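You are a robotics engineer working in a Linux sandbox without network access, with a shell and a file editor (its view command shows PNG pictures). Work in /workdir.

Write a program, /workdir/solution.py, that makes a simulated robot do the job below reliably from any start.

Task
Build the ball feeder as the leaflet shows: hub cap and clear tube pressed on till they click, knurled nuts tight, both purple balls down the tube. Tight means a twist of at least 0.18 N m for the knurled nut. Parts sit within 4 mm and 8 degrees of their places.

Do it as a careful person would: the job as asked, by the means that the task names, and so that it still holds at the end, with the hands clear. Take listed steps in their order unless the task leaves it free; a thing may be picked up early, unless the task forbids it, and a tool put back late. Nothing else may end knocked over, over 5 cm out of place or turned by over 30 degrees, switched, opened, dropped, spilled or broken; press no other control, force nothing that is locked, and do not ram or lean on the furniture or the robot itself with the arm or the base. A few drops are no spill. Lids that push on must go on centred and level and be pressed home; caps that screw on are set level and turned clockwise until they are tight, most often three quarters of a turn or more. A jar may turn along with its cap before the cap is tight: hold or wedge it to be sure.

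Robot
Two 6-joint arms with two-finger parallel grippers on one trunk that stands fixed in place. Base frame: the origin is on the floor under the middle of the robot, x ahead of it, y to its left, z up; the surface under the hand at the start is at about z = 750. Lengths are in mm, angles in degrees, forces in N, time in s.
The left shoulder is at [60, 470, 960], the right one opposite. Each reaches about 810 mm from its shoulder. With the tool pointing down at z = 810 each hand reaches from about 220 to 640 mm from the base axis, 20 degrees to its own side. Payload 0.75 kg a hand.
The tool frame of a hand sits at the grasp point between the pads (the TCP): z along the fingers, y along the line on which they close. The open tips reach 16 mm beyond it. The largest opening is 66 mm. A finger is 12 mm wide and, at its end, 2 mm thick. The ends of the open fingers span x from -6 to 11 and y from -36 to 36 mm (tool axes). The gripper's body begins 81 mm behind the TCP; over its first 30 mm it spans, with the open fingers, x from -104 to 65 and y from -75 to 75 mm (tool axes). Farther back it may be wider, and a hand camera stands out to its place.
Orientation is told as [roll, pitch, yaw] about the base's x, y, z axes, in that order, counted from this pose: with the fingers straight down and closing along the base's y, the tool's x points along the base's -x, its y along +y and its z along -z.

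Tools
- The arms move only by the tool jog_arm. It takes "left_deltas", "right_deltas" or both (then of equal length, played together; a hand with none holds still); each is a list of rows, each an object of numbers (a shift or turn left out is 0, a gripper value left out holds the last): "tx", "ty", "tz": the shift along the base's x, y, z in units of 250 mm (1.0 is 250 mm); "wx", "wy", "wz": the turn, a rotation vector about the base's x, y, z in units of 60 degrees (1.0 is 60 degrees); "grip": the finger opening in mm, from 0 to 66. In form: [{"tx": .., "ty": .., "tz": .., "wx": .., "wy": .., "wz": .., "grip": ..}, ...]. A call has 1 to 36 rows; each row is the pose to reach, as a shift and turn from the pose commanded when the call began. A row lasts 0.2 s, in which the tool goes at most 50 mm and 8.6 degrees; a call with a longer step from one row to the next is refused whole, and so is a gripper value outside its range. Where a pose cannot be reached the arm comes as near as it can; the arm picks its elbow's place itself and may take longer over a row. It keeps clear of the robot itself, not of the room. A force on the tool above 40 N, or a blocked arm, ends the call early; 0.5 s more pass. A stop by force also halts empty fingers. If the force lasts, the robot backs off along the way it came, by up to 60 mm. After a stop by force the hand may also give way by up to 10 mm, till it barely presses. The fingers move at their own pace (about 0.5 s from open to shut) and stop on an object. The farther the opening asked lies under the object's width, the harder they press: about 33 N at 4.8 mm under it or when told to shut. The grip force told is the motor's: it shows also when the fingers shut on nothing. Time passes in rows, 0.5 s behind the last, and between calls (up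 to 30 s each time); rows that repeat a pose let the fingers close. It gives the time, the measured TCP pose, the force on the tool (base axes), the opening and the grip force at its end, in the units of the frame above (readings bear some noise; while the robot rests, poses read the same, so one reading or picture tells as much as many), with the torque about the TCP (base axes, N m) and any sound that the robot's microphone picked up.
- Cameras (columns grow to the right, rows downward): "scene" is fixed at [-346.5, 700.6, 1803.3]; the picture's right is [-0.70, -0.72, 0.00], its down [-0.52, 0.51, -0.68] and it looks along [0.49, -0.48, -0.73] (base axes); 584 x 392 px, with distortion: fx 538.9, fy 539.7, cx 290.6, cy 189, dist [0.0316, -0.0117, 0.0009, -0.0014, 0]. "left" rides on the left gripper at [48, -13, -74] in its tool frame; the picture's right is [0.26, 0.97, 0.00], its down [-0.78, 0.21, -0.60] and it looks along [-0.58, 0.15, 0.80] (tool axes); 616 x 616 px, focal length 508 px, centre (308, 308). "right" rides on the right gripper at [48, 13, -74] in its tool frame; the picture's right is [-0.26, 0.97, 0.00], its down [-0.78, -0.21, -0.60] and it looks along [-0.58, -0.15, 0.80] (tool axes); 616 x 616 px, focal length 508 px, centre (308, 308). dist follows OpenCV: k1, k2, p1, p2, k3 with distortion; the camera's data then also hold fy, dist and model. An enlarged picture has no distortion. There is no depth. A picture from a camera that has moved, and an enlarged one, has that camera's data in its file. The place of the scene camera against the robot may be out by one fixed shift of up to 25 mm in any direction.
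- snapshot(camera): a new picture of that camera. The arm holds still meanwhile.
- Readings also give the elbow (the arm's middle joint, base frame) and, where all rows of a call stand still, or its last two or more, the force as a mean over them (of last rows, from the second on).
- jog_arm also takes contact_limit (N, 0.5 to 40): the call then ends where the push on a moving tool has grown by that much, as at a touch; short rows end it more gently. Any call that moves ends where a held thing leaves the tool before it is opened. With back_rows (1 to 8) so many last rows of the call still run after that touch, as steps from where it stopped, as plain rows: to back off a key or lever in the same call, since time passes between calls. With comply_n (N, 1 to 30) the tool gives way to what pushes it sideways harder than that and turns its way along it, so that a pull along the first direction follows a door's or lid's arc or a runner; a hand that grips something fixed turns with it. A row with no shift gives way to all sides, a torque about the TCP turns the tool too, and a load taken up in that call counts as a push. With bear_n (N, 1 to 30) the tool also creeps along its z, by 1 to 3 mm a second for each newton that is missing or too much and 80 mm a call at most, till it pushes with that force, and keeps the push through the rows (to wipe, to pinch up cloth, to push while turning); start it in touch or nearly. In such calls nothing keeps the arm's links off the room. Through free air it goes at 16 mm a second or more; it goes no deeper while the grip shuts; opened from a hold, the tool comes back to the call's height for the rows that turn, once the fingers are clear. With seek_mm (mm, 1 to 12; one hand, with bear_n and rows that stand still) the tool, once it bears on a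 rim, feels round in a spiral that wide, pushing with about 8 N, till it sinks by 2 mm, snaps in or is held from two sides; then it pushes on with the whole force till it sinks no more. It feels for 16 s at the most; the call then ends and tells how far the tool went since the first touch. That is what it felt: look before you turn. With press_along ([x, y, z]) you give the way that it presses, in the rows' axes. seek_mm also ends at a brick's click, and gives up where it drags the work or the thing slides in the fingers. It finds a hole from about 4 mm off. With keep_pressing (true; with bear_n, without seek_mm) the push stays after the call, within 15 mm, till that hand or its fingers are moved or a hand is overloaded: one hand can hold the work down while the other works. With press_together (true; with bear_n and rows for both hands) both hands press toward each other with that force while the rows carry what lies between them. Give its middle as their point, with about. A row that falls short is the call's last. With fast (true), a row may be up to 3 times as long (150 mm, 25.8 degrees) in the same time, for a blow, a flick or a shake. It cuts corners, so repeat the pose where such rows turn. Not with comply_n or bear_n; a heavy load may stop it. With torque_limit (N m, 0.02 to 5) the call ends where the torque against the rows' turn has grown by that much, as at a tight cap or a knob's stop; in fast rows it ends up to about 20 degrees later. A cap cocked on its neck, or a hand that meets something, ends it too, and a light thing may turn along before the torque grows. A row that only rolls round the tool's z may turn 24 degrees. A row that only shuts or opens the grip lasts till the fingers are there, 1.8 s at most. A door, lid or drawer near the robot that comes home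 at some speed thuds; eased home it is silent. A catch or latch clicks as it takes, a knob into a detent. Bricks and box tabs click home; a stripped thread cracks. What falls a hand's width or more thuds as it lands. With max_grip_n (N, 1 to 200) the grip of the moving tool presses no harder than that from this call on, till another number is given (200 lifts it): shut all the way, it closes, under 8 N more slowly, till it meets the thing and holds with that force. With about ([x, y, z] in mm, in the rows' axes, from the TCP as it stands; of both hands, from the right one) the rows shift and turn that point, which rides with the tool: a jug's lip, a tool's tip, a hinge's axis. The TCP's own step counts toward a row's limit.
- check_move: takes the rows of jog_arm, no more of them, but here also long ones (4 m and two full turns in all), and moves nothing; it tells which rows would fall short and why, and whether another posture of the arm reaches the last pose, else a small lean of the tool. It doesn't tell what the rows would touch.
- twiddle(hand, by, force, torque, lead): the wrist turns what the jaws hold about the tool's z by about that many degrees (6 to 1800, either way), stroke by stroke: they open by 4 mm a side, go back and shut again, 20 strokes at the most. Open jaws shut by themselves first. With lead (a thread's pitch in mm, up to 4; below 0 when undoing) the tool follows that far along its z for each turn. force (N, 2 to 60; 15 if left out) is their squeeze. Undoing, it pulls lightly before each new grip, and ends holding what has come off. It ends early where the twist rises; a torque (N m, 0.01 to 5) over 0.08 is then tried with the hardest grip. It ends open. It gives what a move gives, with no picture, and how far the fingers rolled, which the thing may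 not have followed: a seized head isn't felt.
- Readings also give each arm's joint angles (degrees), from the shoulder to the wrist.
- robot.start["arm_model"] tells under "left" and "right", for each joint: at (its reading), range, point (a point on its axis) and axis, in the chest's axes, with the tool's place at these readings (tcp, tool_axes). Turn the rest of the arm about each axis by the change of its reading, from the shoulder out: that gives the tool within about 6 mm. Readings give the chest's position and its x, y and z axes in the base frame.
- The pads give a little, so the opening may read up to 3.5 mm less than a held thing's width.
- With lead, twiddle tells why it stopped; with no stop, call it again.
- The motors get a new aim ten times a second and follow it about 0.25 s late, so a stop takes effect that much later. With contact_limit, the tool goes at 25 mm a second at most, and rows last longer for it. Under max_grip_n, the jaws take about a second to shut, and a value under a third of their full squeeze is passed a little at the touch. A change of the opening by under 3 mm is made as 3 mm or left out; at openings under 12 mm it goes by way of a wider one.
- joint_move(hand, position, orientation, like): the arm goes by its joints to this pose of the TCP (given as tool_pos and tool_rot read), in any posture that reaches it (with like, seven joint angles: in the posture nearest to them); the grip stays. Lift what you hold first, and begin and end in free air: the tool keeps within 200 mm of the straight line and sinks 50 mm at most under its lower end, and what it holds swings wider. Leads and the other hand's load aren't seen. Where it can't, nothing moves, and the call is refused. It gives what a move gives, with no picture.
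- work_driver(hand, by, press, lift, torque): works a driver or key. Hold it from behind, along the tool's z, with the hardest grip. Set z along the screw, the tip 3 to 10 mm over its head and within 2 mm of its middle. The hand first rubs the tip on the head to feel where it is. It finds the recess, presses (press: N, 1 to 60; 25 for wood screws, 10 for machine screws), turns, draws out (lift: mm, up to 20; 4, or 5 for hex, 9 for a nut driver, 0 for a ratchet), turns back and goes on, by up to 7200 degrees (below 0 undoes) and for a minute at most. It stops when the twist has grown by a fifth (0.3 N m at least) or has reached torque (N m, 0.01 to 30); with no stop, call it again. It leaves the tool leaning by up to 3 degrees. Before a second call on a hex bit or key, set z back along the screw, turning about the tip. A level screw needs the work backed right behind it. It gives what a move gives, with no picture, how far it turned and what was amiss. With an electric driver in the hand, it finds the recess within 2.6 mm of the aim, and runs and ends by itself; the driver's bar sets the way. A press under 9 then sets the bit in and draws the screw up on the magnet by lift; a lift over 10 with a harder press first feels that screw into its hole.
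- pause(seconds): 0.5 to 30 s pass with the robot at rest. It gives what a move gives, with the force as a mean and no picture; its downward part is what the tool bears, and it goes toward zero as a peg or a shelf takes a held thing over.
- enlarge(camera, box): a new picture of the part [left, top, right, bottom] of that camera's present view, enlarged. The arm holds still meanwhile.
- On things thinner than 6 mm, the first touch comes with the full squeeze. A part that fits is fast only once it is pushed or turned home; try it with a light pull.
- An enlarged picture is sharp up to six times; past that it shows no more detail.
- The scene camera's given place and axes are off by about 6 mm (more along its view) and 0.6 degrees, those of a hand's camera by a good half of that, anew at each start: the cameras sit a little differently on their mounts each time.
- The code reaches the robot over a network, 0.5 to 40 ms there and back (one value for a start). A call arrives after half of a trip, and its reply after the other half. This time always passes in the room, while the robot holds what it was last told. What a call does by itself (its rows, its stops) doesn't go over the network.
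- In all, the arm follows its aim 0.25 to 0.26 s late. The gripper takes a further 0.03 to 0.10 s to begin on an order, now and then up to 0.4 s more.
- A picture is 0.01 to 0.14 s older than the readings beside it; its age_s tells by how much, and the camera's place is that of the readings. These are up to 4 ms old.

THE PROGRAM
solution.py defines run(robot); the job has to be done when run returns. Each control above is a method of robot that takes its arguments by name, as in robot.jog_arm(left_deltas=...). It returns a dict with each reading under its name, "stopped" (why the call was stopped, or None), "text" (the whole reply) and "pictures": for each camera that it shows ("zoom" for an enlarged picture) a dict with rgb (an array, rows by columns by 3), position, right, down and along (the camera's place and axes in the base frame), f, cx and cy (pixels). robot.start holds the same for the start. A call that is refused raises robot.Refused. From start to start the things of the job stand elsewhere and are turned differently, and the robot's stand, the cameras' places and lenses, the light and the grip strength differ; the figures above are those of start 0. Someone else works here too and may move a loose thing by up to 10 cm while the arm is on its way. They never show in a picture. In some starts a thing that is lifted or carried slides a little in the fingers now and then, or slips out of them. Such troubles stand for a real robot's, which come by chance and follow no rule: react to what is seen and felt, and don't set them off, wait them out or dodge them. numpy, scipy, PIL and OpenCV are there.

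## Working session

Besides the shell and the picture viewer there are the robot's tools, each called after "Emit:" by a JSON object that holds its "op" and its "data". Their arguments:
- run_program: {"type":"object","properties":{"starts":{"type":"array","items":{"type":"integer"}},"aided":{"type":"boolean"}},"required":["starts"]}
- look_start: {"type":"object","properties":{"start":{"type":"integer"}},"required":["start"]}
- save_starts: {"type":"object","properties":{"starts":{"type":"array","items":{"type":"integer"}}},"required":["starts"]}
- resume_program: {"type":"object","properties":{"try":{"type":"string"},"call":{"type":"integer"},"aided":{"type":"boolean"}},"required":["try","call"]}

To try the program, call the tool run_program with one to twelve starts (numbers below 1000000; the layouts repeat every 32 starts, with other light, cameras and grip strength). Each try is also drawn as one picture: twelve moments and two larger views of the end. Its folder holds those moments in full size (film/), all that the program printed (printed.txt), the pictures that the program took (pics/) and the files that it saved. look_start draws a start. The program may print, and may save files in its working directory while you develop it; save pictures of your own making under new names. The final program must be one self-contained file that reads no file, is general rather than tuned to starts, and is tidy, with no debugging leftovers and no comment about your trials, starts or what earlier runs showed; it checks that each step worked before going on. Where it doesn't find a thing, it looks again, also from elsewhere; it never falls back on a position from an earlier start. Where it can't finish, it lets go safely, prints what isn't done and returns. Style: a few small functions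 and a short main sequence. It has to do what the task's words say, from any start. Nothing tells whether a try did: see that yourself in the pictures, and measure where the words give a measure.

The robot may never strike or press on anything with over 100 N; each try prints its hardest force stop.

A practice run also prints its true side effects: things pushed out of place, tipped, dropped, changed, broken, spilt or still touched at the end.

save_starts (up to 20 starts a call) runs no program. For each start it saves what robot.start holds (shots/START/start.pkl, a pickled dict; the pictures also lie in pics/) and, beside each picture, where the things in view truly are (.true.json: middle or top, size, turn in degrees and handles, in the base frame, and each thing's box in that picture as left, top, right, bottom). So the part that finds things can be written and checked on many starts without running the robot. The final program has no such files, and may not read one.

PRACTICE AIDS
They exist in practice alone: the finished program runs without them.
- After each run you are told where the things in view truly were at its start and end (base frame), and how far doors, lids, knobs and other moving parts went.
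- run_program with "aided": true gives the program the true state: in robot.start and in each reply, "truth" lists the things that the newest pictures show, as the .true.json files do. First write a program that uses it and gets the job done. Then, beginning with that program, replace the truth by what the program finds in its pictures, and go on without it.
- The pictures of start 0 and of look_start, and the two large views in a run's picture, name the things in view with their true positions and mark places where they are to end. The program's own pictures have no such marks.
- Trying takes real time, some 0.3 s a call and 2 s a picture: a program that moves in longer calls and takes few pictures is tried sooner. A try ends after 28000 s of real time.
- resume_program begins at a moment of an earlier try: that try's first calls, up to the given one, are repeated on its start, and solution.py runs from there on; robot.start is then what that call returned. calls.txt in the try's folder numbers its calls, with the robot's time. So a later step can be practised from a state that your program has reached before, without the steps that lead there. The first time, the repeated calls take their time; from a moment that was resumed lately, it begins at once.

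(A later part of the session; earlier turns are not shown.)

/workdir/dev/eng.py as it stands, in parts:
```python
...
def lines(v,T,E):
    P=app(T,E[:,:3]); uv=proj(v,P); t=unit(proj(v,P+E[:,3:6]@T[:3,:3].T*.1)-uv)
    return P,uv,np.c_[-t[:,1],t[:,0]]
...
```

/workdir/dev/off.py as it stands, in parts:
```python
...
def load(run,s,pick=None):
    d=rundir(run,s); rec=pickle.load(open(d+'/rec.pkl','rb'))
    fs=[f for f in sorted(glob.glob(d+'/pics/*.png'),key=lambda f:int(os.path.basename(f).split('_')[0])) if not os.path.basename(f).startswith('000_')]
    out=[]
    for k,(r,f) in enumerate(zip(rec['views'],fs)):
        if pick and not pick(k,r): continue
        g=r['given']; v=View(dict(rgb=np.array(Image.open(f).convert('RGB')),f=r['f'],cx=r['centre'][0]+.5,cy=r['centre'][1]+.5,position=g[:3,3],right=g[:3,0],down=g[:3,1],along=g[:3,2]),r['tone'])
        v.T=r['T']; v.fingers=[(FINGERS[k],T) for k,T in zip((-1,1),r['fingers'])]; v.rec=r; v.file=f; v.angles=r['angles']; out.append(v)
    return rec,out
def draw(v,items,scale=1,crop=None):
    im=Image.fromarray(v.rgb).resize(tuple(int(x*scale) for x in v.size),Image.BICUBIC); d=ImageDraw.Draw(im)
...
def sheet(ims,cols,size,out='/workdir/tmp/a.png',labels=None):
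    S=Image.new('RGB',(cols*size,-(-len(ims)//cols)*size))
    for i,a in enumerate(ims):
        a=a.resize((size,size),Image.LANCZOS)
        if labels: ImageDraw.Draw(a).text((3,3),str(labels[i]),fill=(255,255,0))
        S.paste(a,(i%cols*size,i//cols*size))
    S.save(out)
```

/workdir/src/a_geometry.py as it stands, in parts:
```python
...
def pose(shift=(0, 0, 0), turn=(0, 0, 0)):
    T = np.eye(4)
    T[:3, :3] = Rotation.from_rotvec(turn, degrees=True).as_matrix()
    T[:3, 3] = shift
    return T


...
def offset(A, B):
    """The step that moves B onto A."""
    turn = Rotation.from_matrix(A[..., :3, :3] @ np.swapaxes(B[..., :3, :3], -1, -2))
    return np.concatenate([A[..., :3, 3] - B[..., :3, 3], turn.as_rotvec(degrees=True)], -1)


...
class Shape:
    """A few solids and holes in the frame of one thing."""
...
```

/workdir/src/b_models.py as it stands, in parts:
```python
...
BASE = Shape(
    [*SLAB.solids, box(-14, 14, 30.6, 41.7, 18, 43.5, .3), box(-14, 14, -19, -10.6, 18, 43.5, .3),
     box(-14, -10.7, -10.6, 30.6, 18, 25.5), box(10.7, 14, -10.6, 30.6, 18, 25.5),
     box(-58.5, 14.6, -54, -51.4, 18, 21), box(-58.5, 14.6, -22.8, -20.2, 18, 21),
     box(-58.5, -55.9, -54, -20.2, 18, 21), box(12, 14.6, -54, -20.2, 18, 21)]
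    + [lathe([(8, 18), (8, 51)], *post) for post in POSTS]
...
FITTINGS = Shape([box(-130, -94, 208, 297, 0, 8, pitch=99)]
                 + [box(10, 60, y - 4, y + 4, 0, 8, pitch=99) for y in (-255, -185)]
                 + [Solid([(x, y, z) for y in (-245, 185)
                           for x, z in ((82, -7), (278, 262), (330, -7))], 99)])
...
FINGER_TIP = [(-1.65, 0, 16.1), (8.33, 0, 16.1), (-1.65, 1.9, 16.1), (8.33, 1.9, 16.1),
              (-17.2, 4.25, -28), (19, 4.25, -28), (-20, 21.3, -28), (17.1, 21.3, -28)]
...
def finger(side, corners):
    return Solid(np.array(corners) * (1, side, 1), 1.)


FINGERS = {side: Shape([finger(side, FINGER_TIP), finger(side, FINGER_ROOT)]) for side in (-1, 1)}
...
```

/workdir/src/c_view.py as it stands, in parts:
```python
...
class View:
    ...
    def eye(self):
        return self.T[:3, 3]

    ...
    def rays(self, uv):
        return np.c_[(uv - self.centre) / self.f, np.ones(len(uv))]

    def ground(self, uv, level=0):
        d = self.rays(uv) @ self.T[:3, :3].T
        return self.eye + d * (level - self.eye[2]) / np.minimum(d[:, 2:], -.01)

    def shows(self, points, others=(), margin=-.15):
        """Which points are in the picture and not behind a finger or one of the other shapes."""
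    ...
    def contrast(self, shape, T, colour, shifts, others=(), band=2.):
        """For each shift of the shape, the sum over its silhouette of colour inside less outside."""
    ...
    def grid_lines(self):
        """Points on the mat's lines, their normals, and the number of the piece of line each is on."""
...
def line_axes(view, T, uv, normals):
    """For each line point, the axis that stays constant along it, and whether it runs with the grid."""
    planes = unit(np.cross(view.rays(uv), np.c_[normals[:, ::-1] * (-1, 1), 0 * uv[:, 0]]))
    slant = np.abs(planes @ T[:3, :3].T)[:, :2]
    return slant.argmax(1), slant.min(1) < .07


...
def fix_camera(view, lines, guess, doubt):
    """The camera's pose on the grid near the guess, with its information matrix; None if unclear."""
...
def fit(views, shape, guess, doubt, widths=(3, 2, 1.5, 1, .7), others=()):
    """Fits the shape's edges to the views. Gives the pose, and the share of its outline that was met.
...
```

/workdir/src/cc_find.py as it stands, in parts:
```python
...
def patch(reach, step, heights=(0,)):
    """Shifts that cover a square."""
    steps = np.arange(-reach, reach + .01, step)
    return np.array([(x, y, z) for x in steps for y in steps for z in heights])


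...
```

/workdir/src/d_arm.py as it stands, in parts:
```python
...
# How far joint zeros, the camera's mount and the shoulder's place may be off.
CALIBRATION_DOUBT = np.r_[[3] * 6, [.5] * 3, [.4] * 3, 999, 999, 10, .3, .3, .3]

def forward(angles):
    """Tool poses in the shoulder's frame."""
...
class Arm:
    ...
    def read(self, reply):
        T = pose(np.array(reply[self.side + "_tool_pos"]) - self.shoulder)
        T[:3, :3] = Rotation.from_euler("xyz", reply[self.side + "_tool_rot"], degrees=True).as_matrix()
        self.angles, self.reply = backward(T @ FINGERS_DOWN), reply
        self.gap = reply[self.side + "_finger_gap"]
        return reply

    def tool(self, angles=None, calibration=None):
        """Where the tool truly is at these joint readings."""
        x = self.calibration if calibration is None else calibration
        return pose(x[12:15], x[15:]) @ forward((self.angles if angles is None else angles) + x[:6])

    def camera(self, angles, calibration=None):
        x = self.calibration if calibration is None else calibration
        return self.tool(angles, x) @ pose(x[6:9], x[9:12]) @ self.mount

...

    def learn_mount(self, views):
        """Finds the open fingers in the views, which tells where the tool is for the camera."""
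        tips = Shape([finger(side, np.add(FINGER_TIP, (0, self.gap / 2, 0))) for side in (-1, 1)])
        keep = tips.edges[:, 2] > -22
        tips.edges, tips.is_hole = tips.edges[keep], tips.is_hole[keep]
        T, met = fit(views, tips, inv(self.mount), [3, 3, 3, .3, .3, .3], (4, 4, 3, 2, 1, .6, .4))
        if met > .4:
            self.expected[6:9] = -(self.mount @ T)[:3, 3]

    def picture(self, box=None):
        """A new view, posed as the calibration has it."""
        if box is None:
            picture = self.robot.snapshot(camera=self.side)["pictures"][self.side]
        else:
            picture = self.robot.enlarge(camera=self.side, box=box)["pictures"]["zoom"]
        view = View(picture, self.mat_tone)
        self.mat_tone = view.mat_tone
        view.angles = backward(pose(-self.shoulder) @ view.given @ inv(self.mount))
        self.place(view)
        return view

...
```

View /workdir/tmp/a.png

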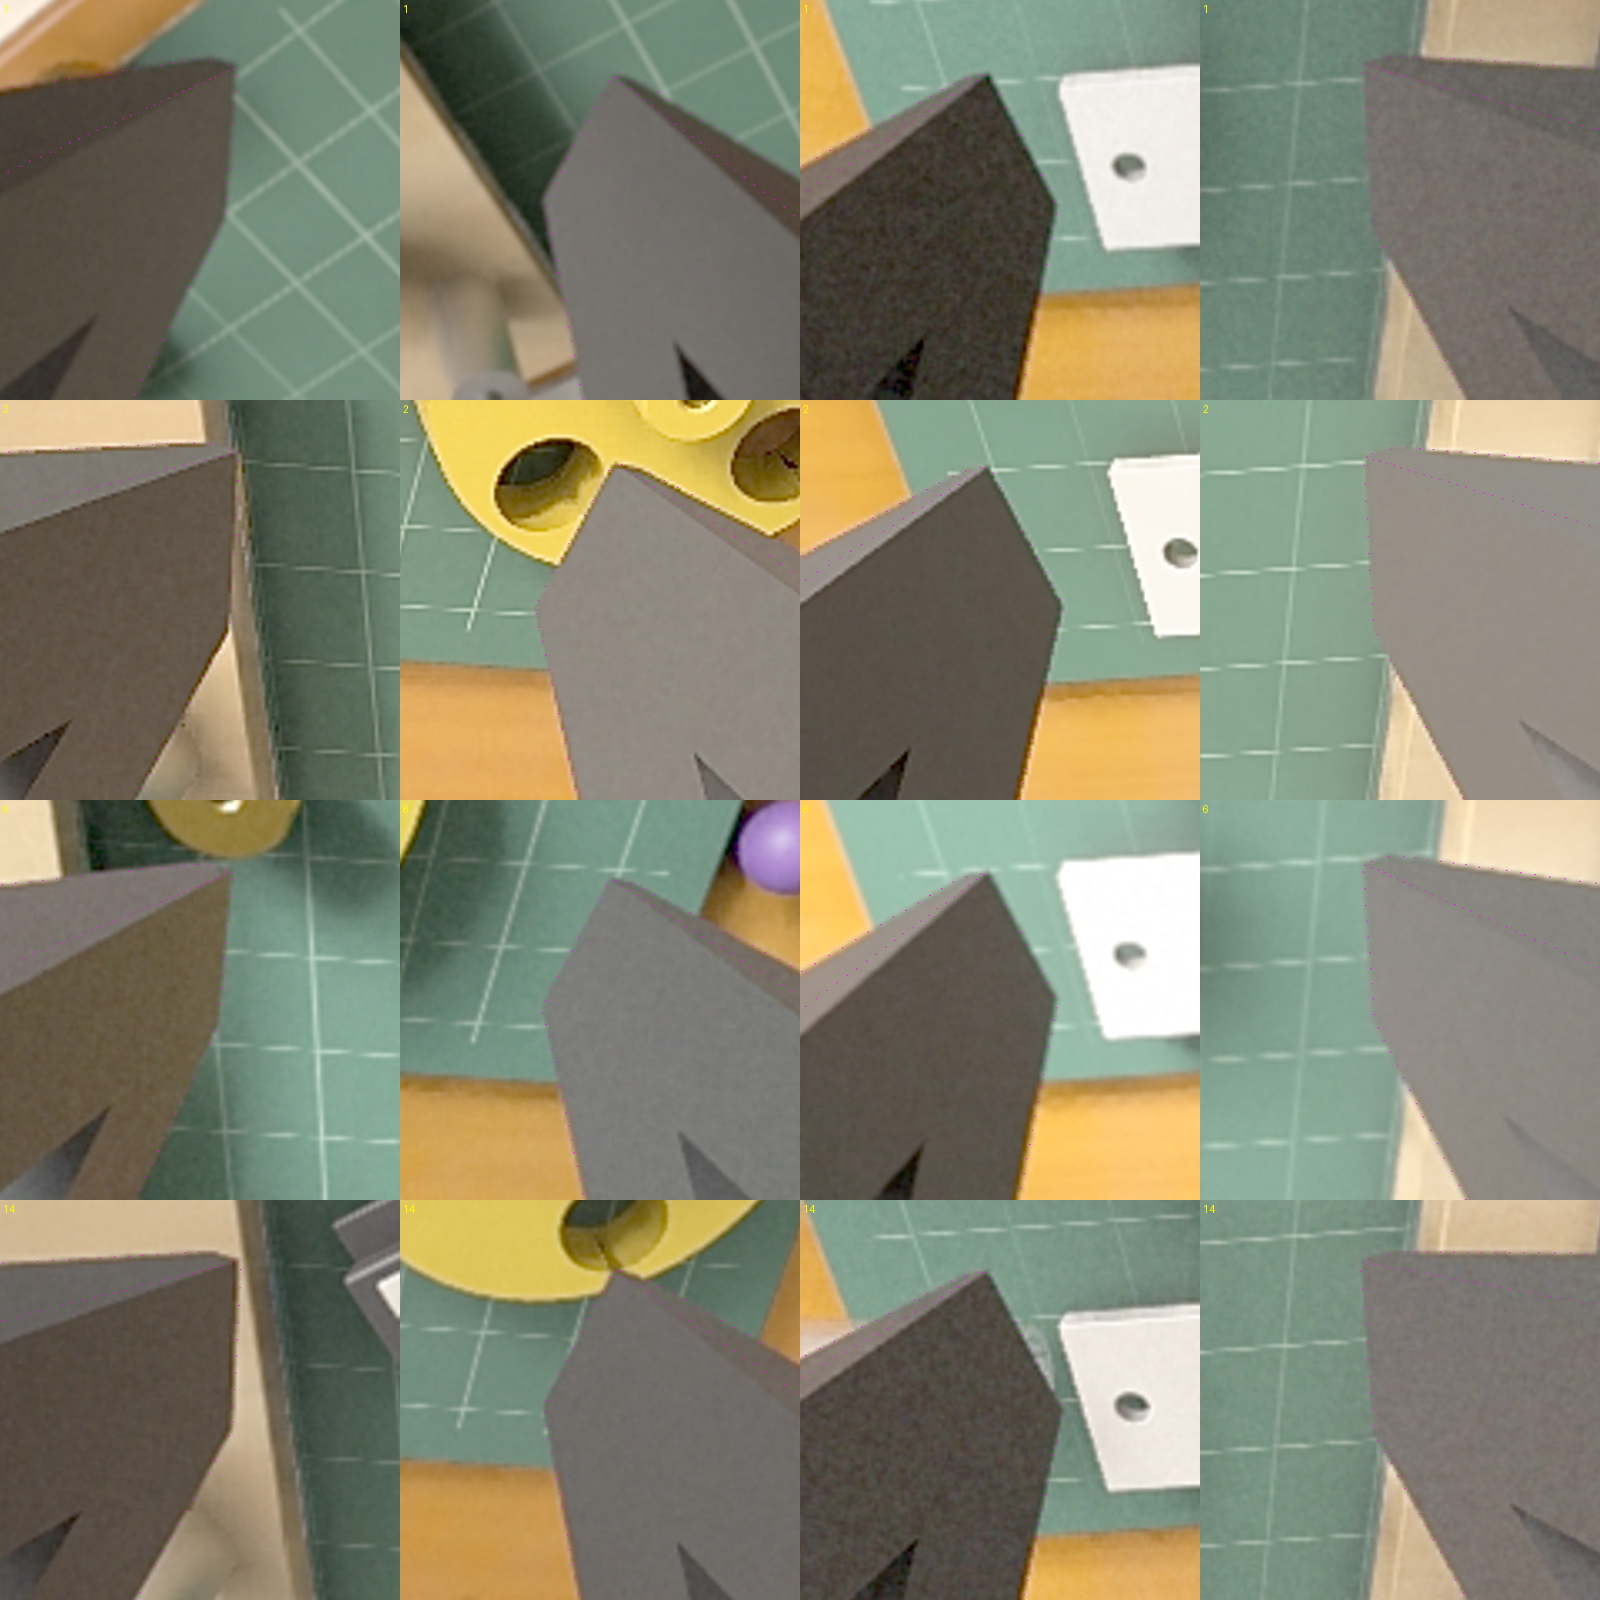

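```bash
cd /workdir; export OMP_NUM_THREADS=1
cat > dev/t10.py <<'E'
exec(open('/workdir/dev/off.py').read())
M=pickle.load(open('tmp/mounts.pkl','rb')); G=[]
if not os.path.exists('tmp/lines.pkl'):
  for s in (0,1,2,4,6,7,9,10,11,12,14,15):
    for side in ('left','right'):
      rec,V=load(10,s,lambda j,r:r['side']==side); O=[]
      for v in V:
        L=v.grid_lines(); f=fix_camera(v,L,v.T,(3,1))
        if not f: continue
        ax,st=line_axes(v,f[0],L[0],L[1]); P=v.__class__.ground(type('o',(),dict(T=f[0],eye=f[0][:3,3],rays=v.rays))(),L[0]); X=P[np.arange(len(P)),ax]
        ok=st&(np.abs((X+10)%20-10)<1.2)&(P[:,0]>-170)&(P[:,0]<70)&(np.abs(P[:,1])<335)
        k=np.flatnonzero(ok)[::3]; O.append((v.angles,f[0],(L[0][k]-v.centre)/v.f,ax[k],np.round(X[k]/20).astype(int)))
      G.append((s,side,rec[side][0],rec[side][2],O))
  pickle.dump(G,open('tmp/lines.pkl','wb'))
G=pickle.load(open('tmp/lines.pkl','rb'))
# globals: 12 x lines(-8..3), 33 y lines(-16..16), f, cx, cy, k1, mat z
def res(x,g,O,mount):
    out=[]
    for a,T0,xy,ax,n in O:
        T=pose(x[12:15],x[15:18])@forward(a+x[:6])@pose(x[6:9],x[9:12])@mount
        p=(xy-g[46:48]/508)*(1-g[45]/100); p=p*(1+g[48]/100*(p**2).sum(1))[:,None]
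        d=np.c_[p,np.ones(len(p))]@T[:3,:3].T; i=np.arange(len(d)); t=-T[2,3]/d[:,2]
        e=T[ax,3]+t*d[i,ax]-20*n-g[np.where(ax==0,n+8,n+28)]
        out.append(e/(t*np.hypot(1,d[i,ax]/d[:,2])/508))
    return out
for free in ([],list(range(45)),list(range(49))):
  g=np.zeros(49); X=[c.copy() for s,side,c,m,O in G]
  for it in range(7):
    Hg=np.eye(49)*30.; bg=-30*g; st=[]; med=[]
    for x,(s,side,c,m,O) in zip(X,G):
        exp=c.copy(); exp[:6]=0; exp[6:9]=-M[s,side][:3,3]; exp[9:12]=-offset(M[s,side],np.eye(4))[3:]; exp[15:]=0
        pr=np.r_[[3]*6,[.15]*3,[.15]*3,999,999,10,.3,.3,.3]**-2.*30
        e=np.concatenate(res(x,g,O,m)); w=1/(1+(e/(3 if it<3 else .7))**2)**2; med.append(np.median(np.abs(e)))
        Jx=np.array([(np.concatenate(res(x+1e-3*d,g,O,m))-e)/1e-3 for d in np.eye(18)]).T
        Jg=np.zeros((len(e),49)); 
        if free:
            idx=np.concatenate([np.where(ax==0,n+8,n+28) for a,T0,xy,ax,n in O]); Jg[np.arange(len(e)),idx]=(np.concatenate(res(x,g+1e-3*(np.arange(49)<45),O,m))-e)/1e-3
            for k in free[45:]: Jg[:,k]=(np.concatenate(res(x,g+1e-3*np.eye(49)[k],O,m))-e)/1e-3
        A=(Jx.T*w)@Jx+np.diag(pr); B=(Jx.T*w)@Jg; bx=-(Jx.T*w)@e-pr*(x-exp); Ai=inv(A)
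        Hg+=(Jg.T*w)@Jg-B.T@Ai@B; bg+=-(Jg.T*w)@e-B.T@Ai@bx; st.append((Ai,B,bx))
    dg=np.linalg.solve(Hg,bg); g+=dg
    for x,(Ai,B,bx) in zip(X,st): x+=Ai@(bx-B@dg)
  print('free',len(free),'median px',np.mean(med),np.max(med)); print(' x',g[:12],'\n y',g[12:45],'\n lens',g[45:])
  print(' mount dev rms',np.sqrt(np.mean([(x[6:9]+M[s,side][:3,3])**2 for x,(s,side,*_) in zip(X,G)],0)),'z',np.mean([x[14] for x in X]),np.std([x[14] for x in X]),'rot rms',np.sqrt(np.mean([x[15:]**2 for x in X],0)))
pickle.dump((g,X),open('tmp/bund.pkl','wb'))
for x,(s,side,*_) in zip(X,G): print(s,side[0],x[:6],x[12:])
E
time python3 dev/t10.py
```

```text
free 0 median px 0.2135160474174007 0.27356812701952393
 x [0. 0. 0. 0. 0. 0. 0. 0. 0. 0. 0. 0.] 
 y [0. 0. 0. 0. 0. 0. 0. 0. 0. 0. 0. 0. 0. 0. 0. 0. 0. 0. 0. 0. 0. 0. 0. 0. 0. 0. 0. 0. 0. 0. 0. 0. 0.] 
 lens [0. 0. 0. 0.]
 mount dev rms [0.09 0.04 0.07] z 203.1279862459103 1.0636202035153384 rot rms [0.16 0.25 0.01]
free 45 median px 0.15470504306456848 0.22475992229626188
 x [-0.09 -0.08 -0.06  0.32 -0.04 -0.05 -0.03 -0.02  0.    0.01  0.01  0.03] 
 y [-0.4  -0.44  0.13  0.06 -0.   -0.08 -0.15 -0.23 -0.29 -0.35  0.14  0.18  0.1   0.03 -0.03 -0.11 -0.19 -0.26 -0.32  0.26  0.24  0.22  0.08  0.01 -0.04 -0.09 -0.16  0.36  0.37  0.31  0.27  0.21  0.16] 
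 lens [0. 0. 0. 0.]
 mount dev rms [0.1  0.05 0.07] z 203.4679203297613 1.0456548659765348 rot rms [0.16 0.25 0.01]
free 49 median px 0.14572392944992812 0.22015718670916423
 x [-0.11 -0.1  -0.07  0.29 -0.05 -0.06 -0.03 -0.02  0.01  0.02  0.04  0.07] 
 y [-0.46 -0.49  0.08  0.01 -0.05 -0.12 -0.2  -0.27 -0.33 -0.39  0.1   0.14  0.08  0.01 -0.05 -0.12 -0.19 -0.26 -0.32  0.26  0.24  0.23  0.11  0.05 -0.   -0.05 -0.11  0.41  0.43  0.38  0.34  0.29  0.24] 
 lens [-0.12 -0.02 -0.35  0.04]
 mount dev rms [0.08 0.06 0.04] z 203.04414753055735 1.066682837520602 rot rms [0.15 0.26 0.01]
0 l [-0.24  0.2   0.04  0.83  1.65  0.47] [-323.73  409.19  204.06   -0.24    0.19   -0.  ]
0 r [-1.17 -0.32  0.09  3.59  0.24 -2.59] [-328.93 -533.34  203.03    0.19    0.28   -0.01]
1 l [ 0.08 -0.12  0.07 -0.25  1.03 -0.25] [-376.26  560.2   202.94    0.26   -0.08    0.  ]
1 r [ 1.17 -0.22 -0.3  -3.33 -1.37  1.4 ] [-385.66 -378.26  202.71   -0.09    0.52    0.01]
2 l [-0.5   0.65 -0.32  1.63  1.25 -0.11] [-376.77  409.46  203.65    0.1    -0.34   -0.  ]
2 r [-0.82 -0.15 -0.18  2.5   0.19  0.66] [-380.33 -531.52  201.77    0.22    0.22   -0.01]
4 l [ 0.74  0.58 -0.53 -2.23 -1.18 -1.94] [-386.08  412.58  203.53   -0.21   -0.07    0.01]
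4 r [ 0.89  0.24 -0.01 -2.6  -1.04  0.61] [-382.99 -528.8   203.38    0.16    0.01    0.01]
6 l [-1.44 -0.16 -0.49  4.37 -1.19  2.2 ] [-486.16  508.03  202.25    0.18    0.47   -0.01]
6 r [-0.12  0.07  0.13  0.52  0.58 -0.47] [-477.24 -430.31  203.42    0.05   -0.1    -0.  ]
7 l [ 0.11  0.11  0.27 -0.24 -0.98  3.46] [-331.92  610.71  204.06    0.05   -0.16    0.  ]
7 r [ 0.89  0.02 -0.07 -2.91 -0.25 -2.16] [-331.11 -327.94  203.73   -0.2     0.11    0.01]
9 l [ 0.46 -0.1   0.25 -1.51 -1.15  0.78] [-332.77  412.05  203.73   -0.01    0.06    0.  ]
9 r [-0.01 -0.27 -0.12  0.05  0.13  1.48] [-330.22 -529.52  202.08    0.08    0.35   -0.  ]
10 l [ 0.59 -0.14 -0.7  -2.24 -0.77  1.13] [-484.84  562.89  200.67   -0.06    0.29    0.01]
10 r [-1.19 -0.12 -0.41  4.11 -0.43  1.25] [-483.1  -383.74  203.06    0.01    0.3    -0.01]
11 l [ 0.01  0.28  0.09 -0.04 -1.84 -1.4 ] [-335.72  460.54  203.23   -0.09   -0.21    0.  ]
11 r [-0.38 -0.17 -0.24  0.99 -0.52  4.77] [-333.08 -479.98  201.63    0.07    0.22   -0.  ]
12 l [-0.66  0.03 -0.12  2.45 -1.86 -4.15] [-337.26  508.44  203.79    0.07    0.2    -0.01]
12 r [-0.12 -0.19  0.28  0.54 -0.01 -1.39] [-328.48 -430.33  202.2    -0.08   -0.11   -0.  ]
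14 l [ 0.96  0.41  0.42 -3.42 -0.89  0.96] [-330.71  463.9   205.93   -0.15   -0.36    0.01]
14 r [-0.51 -0.2  -0.49  1.48  0.03  2.49] [-332.36 -481.52  201.48    0.26    0.38   -0.01]
15 l [ 0.9   0.17 -0.24 -2.8  -1.13 -0.33] [-334.7   612.78  203.04   -0.05   -0.15    0.01]
15 r [-0.26 -0.26  0.12  1.16  1.56  1.59] [-323.94 -331.29  203.68    0.12    0.31   -0.  ]
real	0m27.239s
user	0m26.783s
sys	0m0.436s
```

```bash
cd /workdir; export OMP_NUM_THREADS=1
python3 - <<'E'
s=open('src/d_arm.py').read()
a=s.index('    def learn_mount'); b=s.index('    def picture')
s=s[:a]+'''    def learn_mount(self, views):
        """Finds the open fingers in the views, which tells where the tool is for the camera."""
        tips = Shape([finger(side, np.add(FINGER_TIP, (0, self.gap / 2, 0))) for side in (-1, 1)])
        keep = tips.edges[:, 2] > -15
        tips.edges, tips.is_hole = tips.edges[keep], tips.is_hole[keep]
        for view in views:
            view.T, view.fingers = self.mount, []
        shifts = patch(9, .75, np.arange(-18, 18.1, 1.5)) @ self.mount[:3, :3].T
        scores = sum(view.contrast(tips, np.eye(4), "grey", shifts, band=1)[0] for view in views)
        T, met = fit(views, tips, pose(shifts[scores.argmax()]), [2, 2, 2, .3, .3, .3],
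                     (1.2, .8, .6, .4, .4))
        if met > .7:
            self.expected[6:12] = offset(inv(T), np.eye(4))
            self.calibration[6:12] = self.expected[6:12]
        return met > .7

'''+s[b:]
s=s.replace('[.5] * 3, [.4] * 3, 999','[.15] * 3, [.2] * 3, 999')
open('src/d_arm.py','w').write(s)
s=open('dev/off.py').read()
s=s.replace("    return rec,out\n","""    if run==10:
        g,X=pickle.load(open('/workdir/tmp/bund.pkl','rb')); S=(0,1,2,4,6,7,9,10,11,12,14,15)
        for v in out:
            side=v.rec['side']; x=X[S.index(s)*2+(side=='right')]; tool=pose(x[12:15],x[15:])@forward(v.angles+x[:6]); v.T=tool@pose(x[6:9],x[9:12])@rec[side][2]; v.tool=tool
            v.fingers=[(FINGERS[k],inv(v.T)@tool@pose((0,k*v.rec['gap']/2,0))) for k in(-1,1)]
    return rec,out
""")
open('dev/off.py','w').write(s)
E
cat > dev/t8.py <<'E'
exec(open('/workdir/dev/off.py').read())
ims=[];lab=[]
for s in (0,2,14):
    rec,V=load(10,s,lambda j,r:r['gap']<30 or j==4)
    for v in (V[0],V[1],V[2]):
        F=[(sh,v.T@T) for sh,T in v.fingers]; v.rgb=(255*(v.rgb/255)**.5).astype(np.uint8)
        uv=np.argwhere(np.ones((77,77)))[:,::-1]*8.+4; hid=~v.shows(v.eye+200*v.rays(uv)@v.T[:3,:3].T)
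        im=draw(v,[(BASE,np.eye(4),(0,255,0))],1); d=ImageDraw.Draw(im)
        for x,y in uv[hid]: d.ellipse([x-1,y-1,x+1,y+1],fill=(255,0,255))
        ims.append(im)
sheet(ims,3,600)
E
python3 dev/t8.py
```

```text
(no output)
```

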